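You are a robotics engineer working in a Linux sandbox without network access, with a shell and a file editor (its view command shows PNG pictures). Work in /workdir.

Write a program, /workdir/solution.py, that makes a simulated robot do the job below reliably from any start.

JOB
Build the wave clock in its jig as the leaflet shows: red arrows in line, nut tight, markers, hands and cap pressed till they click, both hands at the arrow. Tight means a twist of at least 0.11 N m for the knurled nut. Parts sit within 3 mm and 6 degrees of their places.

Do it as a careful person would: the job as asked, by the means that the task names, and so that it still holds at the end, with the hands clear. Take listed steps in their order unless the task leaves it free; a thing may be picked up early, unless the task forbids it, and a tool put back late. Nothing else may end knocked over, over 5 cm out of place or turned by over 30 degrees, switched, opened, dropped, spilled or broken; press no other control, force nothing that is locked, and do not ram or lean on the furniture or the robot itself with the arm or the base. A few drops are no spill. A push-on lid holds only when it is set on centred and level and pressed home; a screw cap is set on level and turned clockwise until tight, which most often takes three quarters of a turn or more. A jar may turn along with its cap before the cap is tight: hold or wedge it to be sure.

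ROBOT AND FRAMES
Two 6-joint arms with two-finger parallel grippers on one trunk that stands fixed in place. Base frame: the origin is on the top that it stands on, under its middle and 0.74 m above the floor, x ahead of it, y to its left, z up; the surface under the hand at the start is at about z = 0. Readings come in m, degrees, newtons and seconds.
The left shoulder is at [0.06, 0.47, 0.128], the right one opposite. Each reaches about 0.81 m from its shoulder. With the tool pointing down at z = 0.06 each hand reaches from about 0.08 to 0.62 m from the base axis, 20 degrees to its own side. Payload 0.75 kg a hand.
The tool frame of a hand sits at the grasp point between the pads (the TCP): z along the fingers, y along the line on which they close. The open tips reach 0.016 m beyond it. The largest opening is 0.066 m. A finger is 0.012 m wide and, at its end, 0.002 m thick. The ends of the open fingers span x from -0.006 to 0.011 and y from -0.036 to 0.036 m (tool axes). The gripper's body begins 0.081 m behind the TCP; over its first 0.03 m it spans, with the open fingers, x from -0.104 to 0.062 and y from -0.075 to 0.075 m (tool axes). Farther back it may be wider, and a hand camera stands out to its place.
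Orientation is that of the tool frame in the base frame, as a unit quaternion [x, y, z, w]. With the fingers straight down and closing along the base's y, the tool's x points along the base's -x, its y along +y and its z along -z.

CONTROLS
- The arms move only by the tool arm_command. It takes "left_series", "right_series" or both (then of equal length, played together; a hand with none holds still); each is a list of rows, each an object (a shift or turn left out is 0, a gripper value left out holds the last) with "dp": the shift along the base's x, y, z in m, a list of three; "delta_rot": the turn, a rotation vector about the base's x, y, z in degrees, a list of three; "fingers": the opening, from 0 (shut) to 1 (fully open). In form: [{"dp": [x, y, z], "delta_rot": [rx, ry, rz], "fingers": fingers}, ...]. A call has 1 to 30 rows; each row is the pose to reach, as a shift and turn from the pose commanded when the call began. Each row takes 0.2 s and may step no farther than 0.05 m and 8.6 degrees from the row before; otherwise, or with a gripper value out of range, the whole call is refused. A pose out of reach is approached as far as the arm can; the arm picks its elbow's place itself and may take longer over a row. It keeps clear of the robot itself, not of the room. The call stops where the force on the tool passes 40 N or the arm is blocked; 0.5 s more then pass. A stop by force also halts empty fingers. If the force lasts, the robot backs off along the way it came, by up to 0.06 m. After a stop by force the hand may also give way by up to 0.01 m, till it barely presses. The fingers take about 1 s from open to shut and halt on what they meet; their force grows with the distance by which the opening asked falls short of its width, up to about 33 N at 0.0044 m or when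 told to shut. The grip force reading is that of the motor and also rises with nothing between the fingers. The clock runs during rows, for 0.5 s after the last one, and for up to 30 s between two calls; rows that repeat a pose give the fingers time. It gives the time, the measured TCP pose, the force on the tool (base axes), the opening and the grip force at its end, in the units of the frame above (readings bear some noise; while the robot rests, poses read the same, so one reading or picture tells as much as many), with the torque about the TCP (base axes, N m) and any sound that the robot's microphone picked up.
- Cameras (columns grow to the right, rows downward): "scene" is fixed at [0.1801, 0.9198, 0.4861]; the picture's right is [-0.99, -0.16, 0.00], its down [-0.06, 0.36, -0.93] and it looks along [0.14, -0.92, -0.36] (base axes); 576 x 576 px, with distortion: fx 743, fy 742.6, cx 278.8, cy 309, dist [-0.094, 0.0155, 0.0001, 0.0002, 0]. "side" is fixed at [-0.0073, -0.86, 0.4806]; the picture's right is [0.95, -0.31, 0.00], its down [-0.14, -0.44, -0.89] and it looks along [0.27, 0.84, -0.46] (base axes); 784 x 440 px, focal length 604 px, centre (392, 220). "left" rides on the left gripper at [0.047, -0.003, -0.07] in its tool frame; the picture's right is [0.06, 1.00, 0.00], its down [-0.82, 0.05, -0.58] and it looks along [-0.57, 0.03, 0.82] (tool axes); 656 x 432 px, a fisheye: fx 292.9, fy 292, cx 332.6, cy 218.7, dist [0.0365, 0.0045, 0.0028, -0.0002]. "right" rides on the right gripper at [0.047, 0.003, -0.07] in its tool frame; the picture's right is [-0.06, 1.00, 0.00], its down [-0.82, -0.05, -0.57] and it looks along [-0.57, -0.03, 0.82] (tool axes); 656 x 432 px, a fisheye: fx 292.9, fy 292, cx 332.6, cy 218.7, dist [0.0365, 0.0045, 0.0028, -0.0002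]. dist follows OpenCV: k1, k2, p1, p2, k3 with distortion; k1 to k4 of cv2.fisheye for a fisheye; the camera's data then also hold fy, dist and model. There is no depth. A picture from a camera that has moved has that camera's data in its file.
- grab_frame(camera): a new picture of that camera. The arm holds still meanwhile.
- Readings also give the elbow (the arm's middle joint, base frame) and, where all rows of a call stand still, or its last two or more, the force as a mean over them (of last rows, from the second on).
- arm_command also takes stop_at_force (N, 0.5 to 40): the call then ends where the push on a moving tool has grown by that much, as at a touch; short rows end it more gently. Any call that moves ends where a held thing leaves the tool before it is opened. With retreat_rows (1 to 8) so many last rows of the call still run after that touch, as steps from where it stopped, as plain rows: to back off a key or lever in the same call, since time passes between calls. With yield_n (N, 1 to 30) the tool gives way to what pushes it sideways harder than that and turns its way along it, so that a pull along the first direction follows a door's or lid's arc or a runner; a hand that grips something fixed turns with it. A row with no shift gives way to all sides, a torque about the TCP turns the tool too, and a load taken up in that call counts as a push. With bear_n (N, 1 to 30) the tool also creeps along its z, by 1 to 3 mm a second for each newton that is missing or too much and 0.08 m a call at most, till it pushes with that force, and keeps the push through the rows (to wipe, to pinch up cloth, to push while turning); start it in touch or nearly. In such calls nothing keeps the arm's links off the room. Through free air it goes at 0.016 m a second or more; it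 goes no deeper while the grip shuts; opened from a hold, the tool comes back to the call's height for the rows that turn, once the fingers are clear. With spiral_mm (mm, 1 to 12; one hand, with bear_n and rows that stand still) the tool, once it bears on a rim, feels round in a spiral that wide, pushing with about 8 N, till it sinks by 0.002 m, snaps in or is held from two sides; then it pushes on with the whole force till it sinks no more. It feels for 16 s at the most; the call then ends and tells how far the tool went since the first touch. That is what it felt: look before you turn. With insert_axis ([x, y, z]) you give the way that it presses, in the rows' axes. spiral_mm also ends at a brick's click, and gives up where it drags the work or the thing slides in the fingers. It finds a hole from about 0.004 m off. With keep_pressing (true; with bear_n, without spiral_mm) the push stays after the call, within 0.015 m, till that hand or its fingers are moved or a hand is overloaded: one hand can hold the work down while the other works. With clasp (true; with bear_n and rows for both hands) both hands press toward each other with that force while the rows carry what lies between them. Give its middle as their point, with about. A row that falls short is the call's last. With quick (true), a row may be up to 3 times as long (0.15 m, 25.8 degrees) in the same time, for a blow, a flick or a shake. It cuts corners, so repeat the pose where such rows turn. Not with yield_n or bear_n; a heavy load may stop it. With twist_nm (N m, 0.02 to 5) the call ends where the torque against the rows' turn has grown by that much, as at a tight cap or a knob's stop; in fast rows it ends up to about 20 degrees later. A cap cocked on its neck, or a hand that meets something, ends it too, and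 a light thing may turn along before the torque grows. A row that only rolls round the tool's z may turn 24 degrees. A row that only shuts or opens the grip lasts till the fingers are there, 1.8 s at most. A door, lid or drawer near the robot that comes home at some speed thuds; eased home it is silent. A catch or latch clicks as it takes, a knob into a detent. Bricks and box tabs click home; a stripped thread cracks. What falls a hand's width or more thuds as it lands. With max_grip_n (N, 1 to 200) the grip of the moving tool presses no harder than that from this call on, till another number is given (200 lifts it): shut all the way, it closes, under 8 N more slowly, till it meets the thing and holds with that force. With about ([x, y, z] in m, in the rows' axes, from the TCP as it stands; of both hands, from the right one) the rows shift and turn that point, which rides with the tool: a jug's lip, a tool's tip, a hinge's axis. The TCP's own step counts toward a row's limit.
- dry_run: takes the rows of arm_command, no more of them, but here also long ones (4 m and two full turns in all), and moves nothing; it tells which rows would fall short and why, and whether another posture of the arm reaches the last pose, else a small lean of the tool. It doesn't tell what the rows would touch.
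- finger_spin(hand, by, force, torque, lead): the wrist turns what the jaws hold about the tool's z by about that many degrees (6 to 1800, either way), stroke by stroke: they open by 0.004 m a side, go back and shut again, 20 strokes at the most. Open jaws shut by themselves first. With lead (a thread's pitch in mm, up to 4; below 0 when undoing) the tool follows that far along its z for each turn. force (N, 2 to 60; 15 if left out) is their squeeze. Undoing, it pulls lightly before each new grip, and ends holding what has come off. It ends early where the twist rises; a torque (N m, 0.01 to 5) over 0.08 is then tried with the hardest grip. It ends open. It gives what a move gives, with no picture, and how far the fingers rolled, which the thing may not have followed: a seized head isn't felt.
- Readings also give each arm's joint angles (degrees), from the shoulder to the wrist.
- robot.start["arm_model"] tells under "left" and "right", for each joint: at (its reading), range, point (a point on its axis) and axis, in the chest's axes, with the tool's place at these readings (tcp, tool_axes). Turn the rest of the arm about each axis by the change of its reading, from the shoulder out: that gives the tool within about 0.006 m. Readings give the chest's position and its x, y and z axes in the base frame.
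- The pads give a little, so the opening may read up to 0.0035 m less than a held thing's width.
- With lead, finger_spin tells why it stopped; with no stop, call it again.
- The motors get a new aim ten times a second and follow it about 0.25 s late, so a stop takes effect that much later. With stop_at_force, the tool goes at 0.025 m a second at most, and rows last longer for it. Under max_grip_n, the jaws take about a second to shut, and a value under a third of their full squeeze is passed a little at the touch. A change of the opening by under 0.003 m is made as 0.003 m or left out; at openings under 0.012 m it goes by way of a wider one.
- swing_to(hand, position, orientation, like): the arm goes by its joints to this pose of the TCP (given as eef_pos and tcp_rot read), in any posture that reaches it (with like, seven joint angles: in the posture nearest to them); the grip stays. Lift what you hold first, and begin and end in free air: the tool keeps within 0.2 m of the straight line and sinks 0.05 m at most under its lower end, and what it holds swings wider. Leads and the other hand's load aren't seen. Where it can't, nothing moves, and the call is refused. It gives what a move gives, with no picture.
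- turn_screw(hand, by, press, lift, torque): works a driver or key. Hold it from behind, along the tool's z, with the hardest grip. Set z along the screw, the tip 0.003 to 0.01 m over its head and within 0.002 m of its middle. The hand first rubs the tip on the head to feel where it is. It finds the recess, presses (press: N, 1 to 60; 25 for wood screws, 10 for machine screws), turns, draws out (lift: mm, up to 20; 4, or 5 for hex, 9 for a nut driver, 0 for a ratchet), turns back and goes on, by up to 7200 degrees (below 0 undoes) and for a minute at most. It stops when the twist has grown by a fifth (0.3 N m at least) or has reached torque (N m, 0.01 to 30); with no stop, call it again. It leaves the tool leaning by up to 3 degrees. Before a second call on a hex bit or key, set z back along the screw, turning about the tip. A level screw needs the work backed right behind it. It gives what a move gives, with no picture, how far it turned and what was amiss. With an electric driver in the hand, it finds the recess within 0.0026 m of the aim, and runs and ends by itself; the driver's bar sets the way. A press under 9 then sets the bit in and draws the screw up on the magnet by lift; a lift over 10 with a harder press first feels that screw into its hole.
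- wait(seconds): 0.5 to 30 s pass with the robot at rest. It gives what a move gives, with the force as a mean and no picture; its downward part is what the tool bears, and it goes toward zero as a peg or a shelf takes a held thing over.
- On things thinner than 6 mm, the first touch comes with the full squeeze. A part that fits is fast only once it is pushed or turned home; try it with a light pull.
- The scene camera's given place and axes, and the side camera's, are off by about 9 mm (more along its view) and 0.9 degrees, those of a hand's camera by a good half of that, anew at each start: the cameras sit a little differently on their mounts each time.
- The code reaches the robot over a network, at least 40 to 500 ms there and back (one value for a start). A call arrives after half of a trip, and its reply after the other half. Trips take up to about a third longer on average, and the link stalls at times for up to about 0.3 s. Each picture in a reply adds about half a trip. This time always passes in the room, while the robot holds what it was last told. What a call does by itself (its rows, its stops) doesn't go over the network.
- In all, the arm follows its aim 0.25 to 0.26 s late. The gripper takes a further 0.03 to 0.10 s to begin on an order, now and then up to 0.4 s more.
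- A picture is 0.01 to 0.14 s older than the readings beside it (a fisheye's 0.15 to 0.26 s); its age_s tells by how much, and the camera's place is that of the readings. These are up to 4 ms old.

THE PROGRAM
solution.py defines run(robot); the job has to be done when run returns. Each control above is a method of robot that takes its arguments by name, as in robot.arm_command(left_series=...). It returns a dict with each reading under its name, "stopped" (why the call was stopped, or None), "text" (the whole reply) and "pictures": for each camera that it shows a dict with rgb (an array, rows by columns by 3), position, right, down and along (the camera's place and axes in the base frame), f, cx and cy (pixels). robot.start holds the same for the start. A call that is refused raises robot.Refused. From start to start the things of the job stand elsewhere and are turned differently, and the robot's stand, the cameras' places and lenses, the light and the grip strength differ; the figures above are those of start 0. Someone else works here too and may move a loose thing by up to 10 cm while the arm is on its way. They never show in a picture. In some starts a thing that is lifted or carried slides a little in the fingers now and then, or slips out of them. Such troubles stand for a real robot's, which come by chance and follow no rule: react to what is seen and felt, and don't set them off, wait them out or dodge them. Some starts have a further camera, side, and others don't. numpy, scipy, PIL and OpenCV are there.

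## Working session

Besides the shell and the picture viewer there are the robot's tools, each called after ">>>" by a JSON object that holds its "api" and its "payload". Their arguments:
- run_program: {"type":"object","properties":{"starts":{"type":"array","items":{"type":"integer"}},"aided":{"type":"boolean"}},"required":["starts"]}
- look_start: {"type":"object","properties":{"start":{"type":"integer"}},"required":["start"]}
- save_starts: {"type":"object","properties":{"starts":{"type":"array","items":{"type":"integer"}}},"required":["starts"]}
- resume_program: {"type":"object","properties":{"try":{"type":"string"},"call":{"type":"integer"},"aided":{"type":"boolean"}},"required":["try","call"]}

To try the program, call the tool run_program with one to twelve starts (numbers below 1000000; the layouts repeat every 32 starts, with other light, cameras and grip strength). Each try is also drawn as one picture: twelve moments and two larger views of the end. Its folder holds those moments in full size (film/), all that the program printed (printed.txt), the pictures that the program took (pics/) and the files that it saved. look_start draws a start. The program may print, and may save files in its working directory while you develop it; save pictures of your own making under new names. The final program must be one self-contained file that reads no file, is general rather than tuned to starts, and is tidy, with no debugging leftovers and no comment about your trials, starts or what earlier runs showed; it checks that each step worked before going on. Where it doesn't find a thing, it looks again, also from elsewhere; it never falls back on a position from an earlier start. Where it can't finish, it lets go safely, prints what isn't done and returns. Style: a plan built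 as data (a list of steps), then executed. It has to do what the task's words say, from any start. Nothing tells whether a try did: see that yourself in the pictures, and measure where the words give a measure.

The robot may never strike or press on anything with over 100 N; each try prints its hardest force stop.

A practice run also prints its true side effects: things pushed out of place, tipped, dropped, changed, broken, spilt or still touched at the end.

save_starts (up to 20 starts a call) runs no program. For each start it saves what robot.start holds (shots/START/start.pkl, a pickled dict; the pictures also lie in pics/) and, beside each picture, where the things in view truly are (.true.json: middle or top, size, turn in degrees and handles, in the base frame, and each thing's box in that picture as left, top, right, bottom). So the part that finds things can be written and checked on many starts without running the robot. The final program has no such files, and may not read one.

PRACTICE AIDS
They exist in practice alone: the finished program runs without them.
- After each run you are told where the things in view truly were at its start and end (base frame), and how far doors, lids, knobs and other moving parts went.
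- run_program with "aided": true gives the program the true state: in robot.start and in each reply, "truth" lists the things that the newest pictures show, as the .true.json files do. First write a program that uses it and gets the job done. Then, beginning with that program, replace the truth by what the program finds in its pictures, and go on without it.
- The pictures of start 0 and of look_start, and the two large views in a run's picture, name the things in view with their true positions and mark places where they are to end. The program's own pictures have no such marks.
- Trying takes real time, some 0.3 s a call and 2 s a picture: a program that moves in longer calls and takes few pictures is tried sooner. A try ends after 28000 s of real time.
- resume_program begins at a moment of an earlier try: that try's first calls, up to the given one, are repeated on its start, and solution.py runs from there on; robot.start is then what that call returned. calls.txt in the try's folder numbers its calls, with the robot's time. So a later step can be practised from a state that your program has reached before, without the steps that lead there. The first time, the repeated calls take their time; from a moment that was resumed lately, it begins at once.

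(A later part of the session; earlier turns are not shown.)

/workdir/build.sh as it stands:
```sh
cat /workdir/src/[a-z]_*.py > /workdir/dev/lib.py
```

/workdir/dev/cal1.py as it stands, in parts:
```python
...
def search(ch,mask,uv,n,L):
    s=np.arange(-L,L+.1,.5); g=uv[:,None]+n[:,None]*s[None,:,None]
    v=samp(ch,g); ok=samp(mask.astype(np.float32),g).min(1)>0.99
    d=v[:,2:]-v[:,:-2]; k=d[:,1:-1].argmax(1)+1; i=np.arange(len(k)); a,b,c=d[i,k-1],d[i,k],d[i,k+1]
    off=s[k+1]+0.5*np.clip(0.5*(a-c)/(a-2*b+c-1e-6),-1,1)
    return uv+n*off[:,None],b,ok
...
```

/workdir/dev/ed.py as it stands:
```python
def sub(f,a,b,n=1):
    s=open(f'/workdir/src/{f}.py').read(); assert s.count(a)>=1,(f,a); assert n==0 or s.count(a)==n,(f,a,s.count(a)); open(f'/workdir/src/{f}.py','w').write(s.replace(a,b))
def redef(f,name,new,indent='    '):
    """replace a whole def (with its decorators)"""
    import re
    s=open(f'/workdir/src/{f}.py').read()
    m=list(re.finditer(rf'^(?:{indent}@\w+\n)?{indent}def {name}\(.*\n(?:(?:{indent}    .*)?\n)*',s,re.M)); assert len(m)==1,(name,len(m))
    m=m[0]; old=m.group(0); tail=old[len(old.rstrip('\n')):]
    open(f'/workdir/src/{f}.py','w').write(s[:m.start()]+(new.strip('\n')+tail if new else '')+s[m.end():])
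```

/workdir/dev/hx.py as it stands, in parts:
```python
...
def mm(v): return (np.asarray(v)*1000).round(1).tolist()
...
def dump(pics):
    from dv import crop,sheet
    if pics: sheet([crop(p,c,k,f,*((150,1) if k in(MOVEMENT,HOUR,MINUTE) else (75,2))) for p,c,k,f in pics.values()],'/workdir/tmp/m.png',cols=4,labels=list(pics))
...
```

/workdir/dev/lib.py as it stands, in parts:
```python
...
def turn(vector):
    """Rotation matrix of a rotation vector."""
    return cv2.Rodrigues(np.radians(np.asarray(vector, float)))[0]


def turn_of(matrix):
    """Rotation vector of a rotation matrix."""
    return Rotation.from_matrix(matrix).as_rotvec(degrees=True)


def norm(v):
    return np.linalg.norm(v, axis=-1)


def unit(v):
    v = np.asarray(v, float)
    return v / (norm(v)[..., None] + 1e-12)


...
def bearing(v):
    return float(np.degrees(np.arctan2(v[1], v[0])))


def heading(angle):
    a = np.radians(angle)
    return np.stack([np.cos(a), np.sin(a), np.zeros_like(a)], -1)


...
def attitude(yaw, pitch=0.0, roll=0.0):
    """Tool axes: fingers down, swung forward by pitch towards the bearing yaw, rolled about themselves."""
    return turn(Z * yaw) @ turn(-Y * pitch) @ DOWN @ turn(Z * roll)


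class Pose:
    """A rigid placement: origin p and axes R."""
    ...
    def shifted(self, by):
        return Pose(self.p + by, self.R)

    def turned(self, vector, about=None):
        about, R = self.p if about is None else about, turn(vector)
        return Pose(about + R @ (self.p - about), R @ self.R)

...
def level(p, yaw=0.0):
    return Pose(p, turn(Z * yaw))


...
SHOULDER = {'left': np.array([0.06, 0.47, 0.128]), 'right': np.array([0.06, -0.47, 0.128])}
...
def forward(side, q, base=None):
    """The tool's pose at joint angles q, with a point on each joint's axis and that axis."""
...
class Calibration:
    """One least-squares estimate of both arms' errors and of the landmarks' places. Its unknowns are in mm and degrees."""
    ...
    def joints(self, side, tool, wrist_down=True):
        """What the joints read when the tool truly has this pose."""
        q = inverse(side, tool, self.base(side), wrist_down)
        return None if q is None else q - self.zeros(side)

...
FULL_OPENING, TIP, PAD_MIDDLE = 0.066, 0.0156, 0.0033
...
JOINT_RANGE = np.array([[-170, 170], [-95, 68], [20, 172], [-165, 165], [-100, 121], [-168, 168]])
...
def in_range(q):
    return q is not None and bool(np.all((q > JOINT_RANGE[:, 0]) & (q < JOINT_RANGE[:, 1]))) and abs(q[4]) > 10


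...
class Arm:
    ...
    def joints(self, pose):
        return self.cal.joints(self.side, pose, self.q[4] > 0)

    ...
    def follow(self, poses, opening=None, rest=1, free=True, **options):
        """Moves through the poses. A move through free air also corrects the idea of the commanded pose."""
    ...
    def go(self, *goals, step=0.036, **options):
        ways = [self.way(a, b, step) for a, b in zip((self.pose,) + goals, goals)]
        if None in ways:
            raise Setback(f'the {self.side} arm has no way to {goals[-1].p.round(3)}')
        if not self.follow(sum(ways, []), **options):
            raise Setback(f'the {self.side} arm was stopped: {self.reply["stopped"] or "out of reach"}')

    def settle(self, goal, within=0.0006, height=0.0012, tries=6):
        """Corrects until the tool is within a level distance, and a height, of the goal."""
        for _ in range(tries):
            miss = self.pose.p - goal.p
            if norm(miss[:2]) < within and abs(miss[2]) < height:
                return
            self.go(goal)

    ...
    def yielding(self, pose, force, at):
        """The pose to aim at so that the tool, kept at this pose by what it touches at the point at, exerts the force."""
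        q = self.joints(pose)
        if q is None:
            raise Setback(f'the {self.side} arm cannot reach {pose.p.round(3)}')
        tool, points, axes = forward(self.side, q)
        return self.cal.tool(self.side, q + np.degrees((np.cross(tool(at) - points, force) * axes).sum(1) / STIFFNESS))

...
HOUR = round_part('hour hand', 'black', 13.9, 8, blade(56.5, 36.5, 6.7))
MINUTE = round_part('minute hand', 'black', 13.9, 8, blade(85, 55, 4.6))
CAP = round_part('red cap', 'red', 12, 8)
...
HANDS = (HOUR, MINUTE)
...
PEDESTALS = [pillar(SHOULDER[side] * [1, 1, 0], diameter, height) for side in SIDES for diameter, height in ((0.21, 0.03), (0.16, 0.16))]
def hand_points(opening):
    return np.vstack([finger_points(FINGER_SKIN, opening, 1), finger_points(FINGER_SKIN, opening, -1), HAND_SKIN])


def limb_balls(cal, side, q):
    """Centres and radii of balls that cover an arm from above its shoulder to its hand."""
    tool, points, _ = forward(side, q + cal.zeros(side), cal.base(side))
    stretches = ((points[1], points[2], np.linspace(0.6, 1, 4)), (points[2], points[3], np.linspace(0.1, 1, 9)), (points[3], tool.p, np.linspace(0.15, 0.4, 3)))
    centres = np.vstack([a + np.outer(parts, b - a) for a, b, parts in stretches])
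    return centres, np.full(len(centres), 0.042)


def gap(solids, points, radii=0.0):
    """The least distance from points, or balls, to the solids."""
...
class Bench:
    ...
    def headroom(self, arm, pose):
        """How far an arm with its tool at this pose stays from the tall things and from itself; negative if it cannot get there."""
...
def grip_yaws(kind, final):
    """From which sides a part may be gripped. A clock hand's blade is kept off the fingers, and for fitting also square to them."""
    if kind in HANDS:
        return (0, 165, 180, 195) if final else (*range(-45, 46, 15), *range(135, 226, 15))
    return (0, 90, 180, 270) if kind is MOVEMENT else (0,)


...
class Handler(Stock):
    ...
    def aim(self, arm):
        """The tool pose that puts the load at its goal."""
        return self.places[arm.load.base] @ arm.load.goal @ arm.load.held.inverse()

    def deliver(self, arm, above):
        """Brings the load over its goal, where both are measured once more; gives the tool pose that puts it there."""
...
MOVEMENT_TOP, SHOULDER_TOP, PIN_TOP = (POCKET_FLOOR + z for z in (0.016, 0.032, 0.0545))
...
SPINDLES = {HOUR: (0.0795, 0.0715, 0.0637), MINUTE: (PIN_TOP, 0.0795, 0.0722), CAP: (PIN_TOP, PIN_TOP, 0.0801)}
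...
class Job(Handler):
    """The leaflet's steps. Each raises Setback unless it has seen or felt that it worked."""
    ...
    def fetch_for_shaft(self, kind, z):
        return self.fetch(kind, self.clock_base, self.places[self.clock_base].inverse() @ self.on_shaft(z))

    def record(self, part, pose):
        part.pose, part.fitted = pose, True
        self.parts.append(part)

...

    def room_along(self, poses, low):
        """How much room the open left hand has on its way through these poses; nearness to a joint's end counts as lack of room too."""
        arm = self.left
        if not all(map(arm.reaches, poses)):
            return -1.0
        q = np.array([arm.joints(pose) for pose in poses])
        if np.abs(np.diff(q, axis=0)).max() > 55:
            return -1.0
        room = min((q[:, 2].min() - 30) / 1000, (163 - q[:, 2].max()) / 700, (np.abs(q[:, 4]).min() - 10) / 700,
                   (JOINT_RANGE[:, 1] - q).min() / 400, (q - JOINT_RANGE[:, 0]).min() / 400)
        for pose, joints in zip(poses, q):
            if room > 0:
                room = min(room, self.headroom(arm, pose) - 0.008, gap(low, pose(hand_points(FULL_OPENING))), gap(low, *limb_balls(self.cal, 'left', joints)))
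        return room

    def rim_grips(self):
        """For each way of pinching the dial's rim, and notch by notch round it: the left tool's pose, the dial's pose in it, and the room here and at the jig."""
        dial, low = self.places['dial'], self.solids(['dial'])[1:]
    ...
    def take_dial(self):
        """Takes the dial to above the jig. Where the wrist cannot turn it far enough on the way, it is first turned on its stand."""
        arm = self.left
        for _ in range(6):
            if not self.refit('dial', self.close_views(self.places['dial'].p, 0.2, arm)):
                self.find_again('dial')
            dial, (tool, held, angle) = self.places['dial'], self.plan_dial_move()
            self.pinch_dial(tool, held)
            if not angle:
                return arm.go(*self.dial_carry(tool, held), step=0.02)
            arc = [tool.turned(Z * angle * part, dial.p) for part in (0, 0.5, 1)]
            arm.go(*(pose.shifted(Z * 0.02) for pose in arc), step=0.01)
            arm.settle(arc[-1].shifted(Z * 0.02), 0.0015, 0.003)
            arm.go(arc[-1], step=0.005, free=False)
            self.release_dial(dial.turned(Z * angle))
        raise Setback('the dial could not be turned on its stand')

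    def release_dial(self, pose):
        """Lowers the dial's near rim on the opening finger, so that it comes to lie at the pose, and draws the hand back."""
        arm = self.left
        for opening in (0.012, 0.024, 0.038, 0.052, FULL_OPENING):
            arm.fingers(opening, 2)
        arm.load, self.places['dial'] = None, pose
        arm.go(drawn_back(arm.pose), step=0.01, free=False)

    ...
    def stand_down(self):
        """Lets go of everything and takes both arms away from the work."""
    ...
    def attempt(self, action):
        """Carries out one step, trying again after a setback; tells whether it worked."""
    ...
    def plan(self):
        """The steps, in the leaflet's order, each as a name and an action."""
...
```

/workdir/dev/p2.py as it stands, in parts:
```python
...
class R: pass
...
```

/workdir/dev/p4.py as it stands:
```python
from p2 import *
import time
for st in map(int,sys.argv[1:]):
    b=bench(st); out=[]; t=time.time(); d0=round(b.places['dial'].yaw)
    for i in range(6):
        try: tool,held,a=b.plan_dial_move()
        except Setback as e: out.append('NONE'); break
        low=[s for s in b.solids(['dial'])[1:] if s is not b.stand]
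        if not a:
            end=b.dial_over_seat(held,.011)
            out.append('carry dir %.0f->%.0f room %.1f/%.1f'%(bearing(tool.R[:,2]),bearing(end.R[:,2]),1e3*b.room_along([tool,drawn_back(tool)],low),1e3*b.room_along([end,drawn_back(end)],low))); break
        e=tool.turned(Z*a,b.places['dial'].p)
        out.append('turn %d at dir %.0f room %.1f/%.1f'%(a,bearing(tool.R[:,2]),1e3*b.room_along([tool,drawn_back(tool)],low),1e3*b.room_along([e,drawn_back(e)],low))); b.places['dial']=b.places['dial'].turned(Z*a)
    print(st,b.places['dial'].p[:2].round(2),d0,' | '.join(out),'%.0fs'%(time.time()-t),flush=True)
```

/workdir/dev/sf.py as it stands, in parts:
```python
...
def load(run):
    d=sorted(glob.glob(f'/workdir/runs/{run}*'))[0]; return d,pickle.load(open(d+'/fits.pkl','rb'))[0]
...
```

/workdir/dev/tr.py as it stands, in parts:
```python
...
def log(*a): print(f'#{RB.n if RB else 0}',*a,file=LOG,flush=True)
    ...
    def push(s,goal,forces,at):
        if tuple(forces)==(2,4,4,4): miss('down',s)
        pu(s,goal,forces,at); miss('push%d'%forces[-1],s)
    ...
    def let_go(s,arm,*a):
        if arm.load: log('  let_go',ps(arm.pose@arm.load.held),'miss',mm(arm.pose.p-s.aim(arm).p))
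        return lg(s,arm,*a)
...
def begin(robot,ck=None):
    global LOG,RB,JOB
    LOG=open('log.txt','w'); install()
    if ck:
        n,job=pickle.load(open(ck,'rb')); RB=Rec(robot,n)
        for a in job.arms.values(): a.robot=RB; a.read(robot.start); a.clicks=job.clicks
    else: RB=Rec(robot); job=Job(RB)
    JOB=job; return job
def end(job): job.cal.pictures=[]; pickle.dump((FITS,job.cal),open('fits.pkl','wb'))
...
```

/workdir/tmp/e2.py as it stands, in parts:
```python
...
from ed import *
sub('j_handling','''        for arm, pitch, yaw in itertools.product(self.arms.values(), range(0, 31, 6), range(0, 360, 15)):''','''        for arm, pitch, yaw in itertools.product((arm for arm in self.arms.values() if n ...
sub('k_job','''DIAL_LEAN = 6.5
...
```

```bash
cd /workdir/dev; sed -n 104,112p ../src/a_geometry.py; cat p2.py | head -30; python - <<'E'
from lib import *
np.set_printoptions(precision=3,suppress=True)
for q in ([-59,16.3,150.4,54,88.6,-77],[34,18,163,141,88,-91],[40,18,158,146,81,-87]):
    t,P,A=forward('left',np.array(q,float)); s=SHOULDER['left']
    print(t.p,bearing(t.R[:,2]),'r',norm((P-s)[:,:2]),'z',P[:,2],'hand gap',gap(PEDESTALS,t(hand_points(.066))), 'min r hand', norm((t(hand_points(.066))-s)[:,:2]).min())
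E
grep -n "#22[0-5]" ../runs/036_start15/log.txt | head; grep -n "^22[1-3]\b\|^ *22[1-3]" ../runs/036_start15/calls.txt | cut -c1-200; ls ../runs/036_start15
```

```text
# ---------------------------------------------------------------- the arms' linkage

SIDES = ('left', 'right')
SENSE = {'left': -1.0, 'right': 1.0}
SHOULDER = {'left': np.array([0.06, 0.47, 0.128]), 'right': np.array([0.06, -0.47, 0.128])}
LINKS = np.array([[0, 0, 0], [0.06, 0, 0.3], [0, 0, 0.3], [0, 0, 0], [0, 0, 0], [0, 0, 0.2]])


def forward(side, q, base=None):
from dv import *
import sys
L=pickle.load(open('../tmp/lay.pkl','rb'))
class R: pass
def bench(st):
    r=R(); r.start=pickle.load(open(f'/workdir/shots/{st}/start.pkl','rb')); b=Job(r); j,d,a=L[st]; j=np.round(j/0.05)*0.05
    b.places.update(jig=level(j),dial=level(d*[1,1,0]+Z*.046,a),leaflet=level([j[0]+0.17,0.05,0])); b.stand=pillar(d*[1,1,0],STAND_SIZE,STAND_HEIGHT)
    b.parts.append(Part(MOVEMENT,level(j+Z*.03),True)); return b
def plan(b,wd):
    arm,dial,solids,best=b.left,b.places['dial'],b.solids(['dial']),(-1,None); arm.q[4]=abs(arm.q[4])*(1 if wd else -1); rim=np.vstack(DIAL.solids)
    for skew,side,roll in itertools.product((0,15,-15,30,-30,45,-45),range(0,360,5),(90,-90)):
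        tool=Pose(dial.p+0.092*heading(side)+Z*0.0205,attitude(side+180+skew,80,roll))
        held=tool.inverse()@dial.shifted(Z*0.0235).turned(heading(side+270+skew)*10,tool.p)
        end=b.dial_over_seat(held,0.011); poses=[drawn_back(tool),tool]+b.dial_carry(tool,held)+[end,drawn_back(end)]
        if not all(map(arm.reaches,poses)): continue
        q=np.array([arm.joints(p) for p in poses])
        if np.abs(np.diff(q,axis=0)).max()>55: continue
        room=min(0.02,(q[:,2].min()-30)/1000,(163-q[:,2].max())/700,(np.abs(q[:,4]).min()-10)/700,(JOINT_RANGE[:,1]-q).min()/400,(q-JOINT_RANGE[:,0]).min()/400)-abs(skew)/9000
        for k,pose in enumerate(poses):
            if room>best[0]:
                low=[s for s in solids[1:] if k>1 or s is not b.stand]
                room=min(room,b.headroom(arm,pose)-0.008,gap(low,pose(hand_points(FULL_OPENING))),gap(low,*limb_balls(b.cal,'left',q[k])),gap(b.tall_solids(),(pose@held)(rim)) if 1<k<7 else 1)
        if room>best[0]: best=room,(skew,side,roll,q[0].round().astype(int).tolist(),q[-1].round().astype(int).tolist())
    return best
if __name__=='__main__':
  for st in map(int,sys.argv[1:]):
    b=bench(st); a,c=plan(b,True),plan(b,False)
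    print(st,b.places['jig'].p[:2],b.places['dial'].p[:2],round(b.places['dial'].yaw),'| %.1f'%(a[0]*1e3),a[1] and a[1][:2],'| %.1f'%(c[0]*1e3),c[1] and c[1][:2],flush=True)
[0.249 0.47  0.075] -65.99610761638046 r [0.    0.    0.142 0.211 0.211 0.211] z [0.128 0.128 0.399 0.107 0.107 0.107] hand gap 0.027417090011061476 min r hand 0.11010118107106925
[0.238 0.198 0.085] -73.02625795244671 r [0.    0.    0.15  0.145 0.145 0.145] z [0.128 0.128 0.395 0.095 0.095 0.095] hand gap 0.1031132150206655 min r hand 0.19990658855952181
[0.247 0.169 0.076] -73.7128728863315 r [0.    0.    0.15  0.171 0.171 0.171] z [0.128 0.128 0.395 0.096 0.096 0.096] hand gap 0.12650465438154904 min r hand 0.22568968082233445
83:#223   NOTE left None ["left hand out of reach, approached as far as the arm can: row 10 (row 10: the arm would meet the robot's body; short by 0.003 m and 0.0 degrees)"] at [293.1, 231.8, 74.0] w 0.0659
84:#223 PRINT Setback: the left arm was stopped: out of reach.
85:#223 RECOVER
86:#225   NOTE left None ["left hand out of reach, approached as far as the arm can: row 1 (row 1: the arm would meet the robot's body; short by 0.006 m and 0.0 degrees)"] at [292.8, 232.0, 73.8] w 0.0659
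87:#225 PRINT Setback: the left arm was stopped: out of reach.
88:#225 RECOVER
221:221 493.8 s arm_command
222:222 494.9 s arm_command
223:223 497.5 s arm_command
calls.txt
ck_0.pkl
ck_1.pkl
ck_2.pkl
ck_3.pkl
ck_4.pkl
ck_5.pkl
ck_6.pkl
ck_7.pkl
film
film.png
fits.pkl
log.txt
pics
printed.txt
replies.txt
solution.py
```

```bash
cd /workdir; cat > dev/x_dry.py <<'E'
from lib import *
import pickle
def run(robot):
    job=Job(robot); arm=job.left; S=SHOULDER['left']; out=[]
    for j1 in (-50,0,35):
      for rel in range(-120,121,15):
        for roll in (90,-90):
            b=-j1
            poses=[]
            for r in np.r_[0.42,np.arange(0.33,0.09,-0.01)]:
                R=attitude(b+rel,80,roll); w=S*[1,1,0]+r*heading(b)
                p=w+0.2*R[:,2]; p[2]=0.0665
                poses.append(Pose(p,R))
            q0=arm.joints(poses[0])
            if not in_range(q0): continue
            pre=[forward('left',arm.q+(q0-arm.q)*f)[0] for f in (0.25,0.5,0.75)]
            pre=[p.shifted(Z*max(0,0.12-p.p[2])) for p in pre]
            c=arm.command
            rows=[{'dp':(p.p-c.p).tolist(),'delta_rot':turn_of(p.R@c.R.T).tolist()} for p in pre+poses]
            try: r=robot.dry_run(left_series=rows); t=r['text']
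            except robot.Refused as e: t='REF '+str(e)
            out.append((j1,rel,roll,[(p.p,p.R) for p in poses],t))
    pickle.dump(out,open('dry.pkl','wb')); print(len(out)); print(out[3][:3],out[3][4][:900])
E
cat > solution.py <<'E'
import sys; sys.path.insert(0,'/workdir/dev')
from x_dry import run
E
```

```text
(no output)
```

>>> {"api": "run_program", "payload": {"starts": [0], "aided": true}}

```text
start 0: the program ran to its end; ended at 12 s after 96 calls; force stops 0; side effects: none; picture: runs/038_start0/film.png
truly, at the start (base frame, m): clock movement middle [0.198, -0.398, 0.027], turned 38.0 degrees; poured clock dial middle [0.264, 0.278, 0.043], turned -101.0 degrees; rubber washer middle [0.438, -0.107, 0.018], turned -97.0 degrees; brass washer middle [0.431, -0.167, 0.017], turned -97.0 degrees; knurled nut middle [0.424, -0.226, 0.019], turned -97.0 degrees; large hour marker middle [0.123, -0.128, 0.008], turned -44.0 degrees; large hour marker middle [0.114, -0.076, 0.008], turned -20.0 degrees; large hour marker middle [0.252, -0.21, 0.014], turned -90.0 degrees; large hour marker middle [0.252, -0.25, 0.014], turned -90.0 degrees; small hour marker middle [0.275, 0.03, 0.014], turned -112.0 degrees; small hour marker middle [0.245, -0.054, 0.008], turned 134.0 degrees; small hour marker middle [0.292, -0.21, 0.014], turned -90.0 degrees; small hour marker middle [0.292, -0.25, 0.014], turned -90.0 degrees; small hour marker middle [0.339, 0.0, 0.014], turned 25.0 degrees; small hour marker middle [0.332, -0.17, 0.014], turned -90.0 degrees; small hour marker middle [0.332, -0.21, 0.014], turned -90.0 degrees
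truly, at the end (base frame, m): clock movement middle [0.198, -0.398, 0.027], turned 38.0 degrees; poured clock dial middle [0.264, 0.278, 0.043], turned -101.0 degrees; rubber washer middle [0.438, -0.107, 0.018], turned -97.0 degrees; brass washer middle [0.431, -0.167, 0.017], turned -97.0 degrees; knurled nut middle [0.424, -0.226, 0.019], turned -97.0 degrees; large hour marker middle [0.123, -0.128, 0.008], turned -44.0 degrees; large hour marker middle [0.114, -0.076, 0.008], turned -20.0 degrees; large hour marker middle [0.252, -0.21, 0.014], turned -90.0 degrees; large hour marker middle [0.252, -0.25, 0.014], turned -90.0 degrees; small hour marker middle [0.275, 0.03, 0.014], turned -112.0 degrees; small hour marker middle [0.245, -0.054, 0.008], turned 134.0 degrees; small hour marker middle [0.292, -0.21, 0.014], turned -90.0 degrees; small hour marker middle [0.292, -0.25, 0.014], turned -90.0 degrees; small hour marker middle [0.339, 0.0, 0.014], turned 25.0 degrees; small hour marker middle [0.332, -0.17, 0.014], turned -90.0 degrees; small hour marker middle [0.332, -0.21, 0.014], turned -90.0 degrees
96
(-50, -105, -90) left hand would fall short: row 24, 25, 26, 27, 28 (row 24: the arm would meet the robot's body; short by 0.012 m and 0.0 degrees; no clear posture reaches the last pose from here; it does with the tool turned by [8.0, 8.0, -10.0] degrees about the base axes)
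```

```bash
cd /workdir/dev; python - <<'E'
from lib import *
import pickle,re
D=pickle.load(open('../runs/038_start0/dry.pkl','rb')); S=SHOULDER['left']; cal=Calibration()
rs=np.r_[0.42,np.arange(0.33,0.09,-0.01)]
for j1,rel,roll,poses,t in D:
    m=re.search(r'row (\d+): ([^;]*); short by ([\d.]+)',t)
    if not m: print(j1,rel,roll,t[:80]); continue
    k=int(m[1])-4
    if k<0: print(j1,rel,roll,'pre',m[2]); continue
    p=Pose(*poses[k]); r=rs[k]+float(m[3]); p=p.shifted(heading(-j1)*float(m[3]))
    q=cal.joints('left',p,True); hp=p(hand_points(.066)); d=norm((hp-S)[:,:2]); i=d.argmin()
    if j1==0 or rel%45==0: print(j1,rel,roll,'wrist r %.3f'%r,m[2][-14:],'hand r %.3f z %.3f'%(d[i],hp[i,2]),'J3',q is not None and round(q[2]))
E
```

```text
-50 -90 90 wrist r 0.444  the shoulder) hand r 0.333 z 0.070 J3 97
-50 -90 -90 wrist r 0.145 e robot's body hand r 0.128 z 0.066 J3 163
-50 -45 90 pre the arm can't take that pose from this posture
-50 -45 -90 wrist r 0.136 e robot's body hand r 0.187 z 0.070 J3 165
-50 -30 90 pre the arm can't take that pose from this posture
-50 -15 90 pre the arm is stretched
-50 45 90 wrist r 0.126 e robot's body hand r 0.177 z 0.070 J3 167
-50 45 -90 wrist r 0.126 e robot's body hand r 0.139 z 0.070 J3 167
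-50 90 90 wrist r 0.143 e robot's body hand r 0.127 z 0.066 J3 164
-50 90 -90 wrist r 0.195 e robot's body hand r 0.095 z 0.070 J3 153
0 -120 90 wrist r 0.251 e robot's body hand r 0.104 z 0.104 J3 142
0 -120 -90 wrist r 0.209 e robot's body hand r 0.119 z 0.101 J3 151
0 -105 90 wrist r 0.238 e robot's body hand r 0.115 z 0.113 J3 145
0 -105 -90 wrist r 0.154 e robot's body hand r 0.104 z 0.066 J3 161
0 -90 90 wrist r 0.438  the shoulder) hand r 0.327 z 0.070 J3 99
0 -90 -90 wrist r 0.138 e robot's body hand r 0.123 z 0.066 J3 165
0 -75 90 wrist r 0.439  the shoulder) hand r 0.350 z 0.070 J3 98
0 -75 -90 wrist r 0.135 e robot's body hand r 0.149 z 0.066 J3 165
0 -60 90 wrist r 0.444 m this posture hand r 0.383 z 0.070 J3 97
0 -60 -90 wrist r 0.131 e robot's body hand r 0.168 z 0.011 J3 166
0 -45 90 wrist r 0.113 e robot's body hand r 0.131 z 0.070 J3 169
0 -45 -90 wrist r 0.126 e robot's body hand r 0.177 z 0.070 J3 167
0 -30 90 wrist r 0.512 m is stretched hand r 0.513 z 0.070 J3 76
0 -30 -90 wrist r 0.120 e robot's body hand r 0.174 z 0.070 J3 168
0 -15 90 wrist r 0.543 m is stretched hand r 0.575 z 0.070 J3 64
0 -15 -90 wrist r 0.114 e robot's body hand r 0.168 z 0.070 J3 169
0 15 90 wrist r 0.119 e robot's body hand r 0.173 z 0.070 J3 168
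0 15 -90 wrist r 0.543 m is stretched hand r 0.575 z 0.070 J3 64
0 30 90 wrist r 0.124 e robot's body hand r 0.178 z 0.070 J3 167
0 30 -90 wrist r 0.512 m is stretched hand r 0.513 z 0.070 J3 76
0 45 90 wrist r 0.130 e robot's body hand r 0.181 z 0.070 J3 166
0 45 -90 wrist r 0.130 e robot's body hand r 0.142 z 0.070 J3 166
0 60 90 wrist r 0.134 e robot's body hand r 0.171 z 0.011 J3 165
0 60 -90 wrist r 0.444 m this posture hand r 0.383 z 0.070 J3 97
0 75 90 wrist r 0.137 e robot's body hand r 0.150 z 0.066 J3 165
0 75 -90 wrist r 0.439  the shoulder) hand r 0.350 z 0.070 J3 98
0 90 90 wrist r 0.141 e robot's body hand r 0.125 z 0.066 J3 164
0 90 -90 wrist r 0.438  the shoulder) hand r 0.327 z 0.070 J3 99
0 105 90 wrist r 0.153 e robot's body hand r 0.103 z 0.066 J3 162
0 105 -90 wrist r 0.240 e robot's body hand r 0.117 z 0.113 J3 144
0 120 90 wrist r 0.210 e robot's body hand r 0.120 z 0.101 J3 150
0 120 -90 wrist r 0.254 e robot's body hand r 0.106 z 0.104 J3 141
35 -90 90 wrist r 0.184 e robot's body hand r 0.085 z 0.070 J3 156
35 -90 -90 wrist r 0.146 e robot's body hand r 0.129 z 0.066 J3 163
35 -45 90 wrist r 0.440  the shoulder) hand r 0.411 z 0.070 J3 98
35 -45 -90 wrist r 0.130 e robot's body hand r 0.181 z 0.070 J3 166
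35 15 -90 pre joint 4 at its end (1 is at the shoulder)
35 45 90 wrist r 0.130 e robot's body hand r 0.181 z 0.070 J3 166
35 45 -90 wrist r 0.449  the shoulder) hand r 0.420 z 0.070 J3 95
35 90 90 wrist r 0.146 e robot's body hand r 0.129 z 0.066 J3 163
35 90 -90 wrist r 0.440  the shoulder) hand r 0.329 z 0.070 J3 98
```

```bash
cd /workdir; cp -r src tmp/src_ctx9; cat > tmp/e1.py <<'E'
import sys; sys.path.insert(0,'/workdir/dev')
from ed import *
redef('k_job','room_along','''    def room_along(self, poses, low):
        """How much room the open left hand has on its way through these poses. Nearness to a joint's end or to the arm's own foot counts too."""
        arm, hand = self.left, hand_points(FULL_OPENING)
        if not all(map(arm.reaches, poses)):
            return -1.0
        q = np.array([arm.joints(pose) for pose in poses])
        if np.abs(np.diff(q, axis=0)).max() > 55:
            return -1.0
        room = min((q[:, 2].min() - 30) / 1000, (np.abs(q[:, 4]).min() - 10) / 700, (JOINT_RANGE[:, 1] - q).min() / 400, (q - JOINT_RANGE[:, 0]).min() / 400)
        for pose, joints in zip(poses, q):
            if room > 0:
                tool, points, _ = forward('left', joints)
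                from_foot = norm((np.vstack([points[3], tool(hand)]) - SHOULDER['left'])[:, :2])
                room = min(room, from_foot[0] - 0.153, from_foot.min() - 0.133, self.headroom(arm, pose) - 0.008,
                           gap(low, pose(hand)), gap(low, *limb_balls(self.cal, 'left', joints)))
        return room
''')
sub('k_job','''            arm.go(*(pose.shifted(Z * 0.02) for pose in arc), step=0.01)
            arm.settle(arc[-1].shifted(Z * 0.02), 0.0015, 0.003)
            arm.go(arc[-1], step=0.005, free=False)
            self.release_dial(dial.turned(Z * angle))
''','''            try:
                arm.go(*(pose.shifted(Z * 0.02) for pose in arc), step=0.01)
                arm.settle(arc[-1].shifted(Z * 0.02), 0.0015, 0.003)
                arm.go(arc[-1], step=0.005, free=False)
            finally:
                self.release_dial(level(dial.p, (arm.pose @ held).yaw))
''')
sub('j_handling','''    """From which sides a part may be gripped. A clock hand's blade is kept off the fingers, and for fitting also square to them."""
    if kind in HANDS:
        return (0, 165, 180, 195) if final else''','''    """From which sides a part may be gripped. A clock hand's blade is kept off the fingers, and for fitting also square to them."""
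    if kind in HANDS:
        return (0, 180) if final else''')
E
python tmp/e1.py; sh build.sh; cd dev; (timeout 560 python p4.py $(seq 0 15) > ../tmp/p4a.txt 2>&1 &) ; timeout 560 python p4.py $(seq 16 31) > ../tmp/p4b.txt 2>&1; sleep 5; cat ../tmp/p4a.txt ../tmp/p4b.txt
```

```text
0 [0.26 0.28] -11 carry dir -125->-114 room 33.3/18.1 3s
1 [0.35 0.34] -9 carry dir -85->-76 room 32.4/16.2 3s
2 [0.29 0.4 ] -27 turn 35 at dir -115 room 12.9/30.2 | carry dir -105->-113 room 26.0/19.8 8s
3 [0.32 0.28] -44 turn 30 at dir -130 room 12.8/37.3 | carry dir -125->-111 room 21.3/20.2 8s
4 [0.29 0.28] -27 carry dir -125->-98 room 26.9/18.5 3s
5 [0.28 0.27] -8 carry dir -120->-112 room 37.3/20.2 4s
6 [0.28 0.33] -25 carry dir -120->-95 room 25.8/18.5 5s
7 [0.26 0.3 ] -5 carry dir -120->-115 room 36.4/16.3 4s
8 [0.25 0.25] -3 carry dir -125->-122 room 37.3/18.5 3s
9 [0.28 0.29] -16 turn 60 at dir -130 room 17.6/18.4 | carry dir 10->-34 room 21.5/18.4 7s
10 [0.3  0.24] -3 turn 35 at dir -135 room 15.1/29.9 | carry dir -5->-37 room 12.6/15.1 7s
11 [0.27 0.35] -11 carry dir -115->-104 room 29.6/11.0 4s
12 [0.3 0.4] -16 turn 25 at dir -110 room 17.2/18.6 | carry dir -105->-114 room 24.0/18.1 7s
13 [0.28 0.32] -2 carry dir -120->-118 room 28.1/11.2 4s
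14 [0.35 0.35] -39 carry dir -115->-76 room 22.9/16.1 3s
15 [0.31 0.41] -42 turn 50 at dir -110 room 16.1/33.0 | carry dir -105->-113 room 21.6/19.8 8s
16 [0.32 0.36] -23 turn 35 at dir -115 room 18.6/37.3 | carry dir -115->-127 room 20.9/11.9 8s
17 [0.3  0.32] -44 turn 25 at dir -125 room 14.4/37.3 | carry dir -120->-101 room 21.5/16.0 8s
18 [0.33 0.4 ] -17 carry dir -105->-88 room 31.8/11.5 4s
19 [0.26 0.34] -15 carry dir -125->-110 room 20.9/20.2 3s
20 [0.35 0.32] -54 carry dir -120->-66 room 14.5/10.1 3s
21 [0.26 0.25] -4 carry dir -115->-111 room 37.3/20.2 3s
22 [0.25 0.35] 4 carry dir -110->-114 room 37.1/18.1 5s
23 [0.31 0.3 ] -23 carry dir -125->-102 room 17.8/14.3 3s
24 [0.14 0.24] 1 turn -25 at dir 10 room 34.0/12.8 | carry dir -120->-96 room 13.4/18.5 6s
25 [0.23 0.22] -41 carry dir -145->-104 room 21.8/20.2 3s
26 [0.38 0.28] -11 carry dir -80->-69 room 37.3/17.4 4s
27 [0.35 0.31] -47 carry dir -120->-73 room 23.0/16.1 4s
28 [0.15 0.25] -32 carry dir -145->-113 room 37.3/19.8 4s
29 [0.35 0.27] -22 carry dir -100->-78 room 37.3/11.3 4s
30 [0.3  0.23] -3 turn -10 at dir -120 room 37.3/25.3 | carry dir -95->-82 room 20.2/14.2 8s
31 [0.29 0.3 ] -41 turn 15 at dir -130 room 14.2/36.6 | carry dir -125->-99 room 21.4/18.5 7s
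```

```bash
cd /workdir; cat > dev/x1.py <<'E'
import tr
from tr import *
rng=np.random.default_rng(1)
def trials(job,kind,n):
    rim,entry,seat=SPINDLES[kind]
    arm=job.fetch_for_shaft(kind,seat); job.deliver(arm,PIN_TOP+0.014-seat)
    load=arm.load; at=load.held.p; c0=sum(job.clicks); clear=PIN_TOP+0.004-seat; entry-=seat
    def miss(): return (arm.pose@load.held).p-(job.places[load.base]@load.goal).p
    tang=np.cross(Z,unit((job.aim(arm).p-SHOULDER[arm.side])*[1,1,0]))
    for t in range(n):
        f,down=[(2,2.5),(3.5,2.5),(2,4.5),(3.5,4.5)][t%4]
        off=np.r_[rng.normal(0,.0005,2),0]; tool=job.aim(arm).shifted(off)
        arm.settle(tool.shifted(Z*clear),0.0004,0.0012,5); m0=miss()
        arm.go(tool.shifted(Z*(entry-0.003)),step=0.003,free=False); m1=miss(); out=[]
        arm.push(tool.shifted(Z*entry),(1,2,3,3),at); m2=miss()
        if kind is not CAP and miss()[2]<entry+0.003:
            for a in (0,90,45,135,0,90):
                if miss()[2]<entry-0.0015: break
                d=turn(Z*a)@tang
                arm.follow([arm.yielding(tool.shifted(Z*entry),-Z*down+f*k*d,at) for k in (0,.5,1,1,.5,0,-.5,-1,-1,-.5,0)],free=False)
                out.append(mm(miss()))
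        log('TRIAL',kind.name.split()[0],arm.side,f,down,'top',mm(m0),'down',mm(m1),'push',mm(m2),'sweeps',len(out),*out,'IN' if miss()[2]<entry-0.0015 else 'OUT','w',arm.width)
        if sum(job.clicks)>c0: log('SNAPPED'); job.let_go(arm); job.record(load.part,job.places[load.base]@load.goal); break
        arm.go(Pose(arm.pose.p,tool.R),free=False)
        arm.go(Pose([*arm.pose.p[:2],tool.p[2]+clear+0.002],tool.R),step=0.004,free=False)
        if t%4==3: job.deliver(arm,PIN_TOP+0.014-seat); at=load.held.p
def run(robot):
    job=begin(robot)
    try:
        job.fit_markers=lambda hours:None
        for k,(name,action) in enumerate(job.plan()):
            if 12<k<25: continue
            log('STEP',k,name); n=tr.RB.n
            if 25<=k<=27:
                try: trials(job,(HOUR,MINUTE,CAP)[k-25],(16,16,8)[k-25])
                except Setback as e: log('trial setback',e); print('trial setback',e)
            if not job.attempt(action): print('gave up at',k,name); break
        else: print('all done, call',tr.RB.n)
        job.stand_down()
    except Exception: print(traceback.format_exc()[-900:])
    finally: end(job)
E
cat > solution.py <<'E'
import sys; sys.path.insert(0,'/workdir/dev')
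from x1 import run
E
```

```text
(no output)
```

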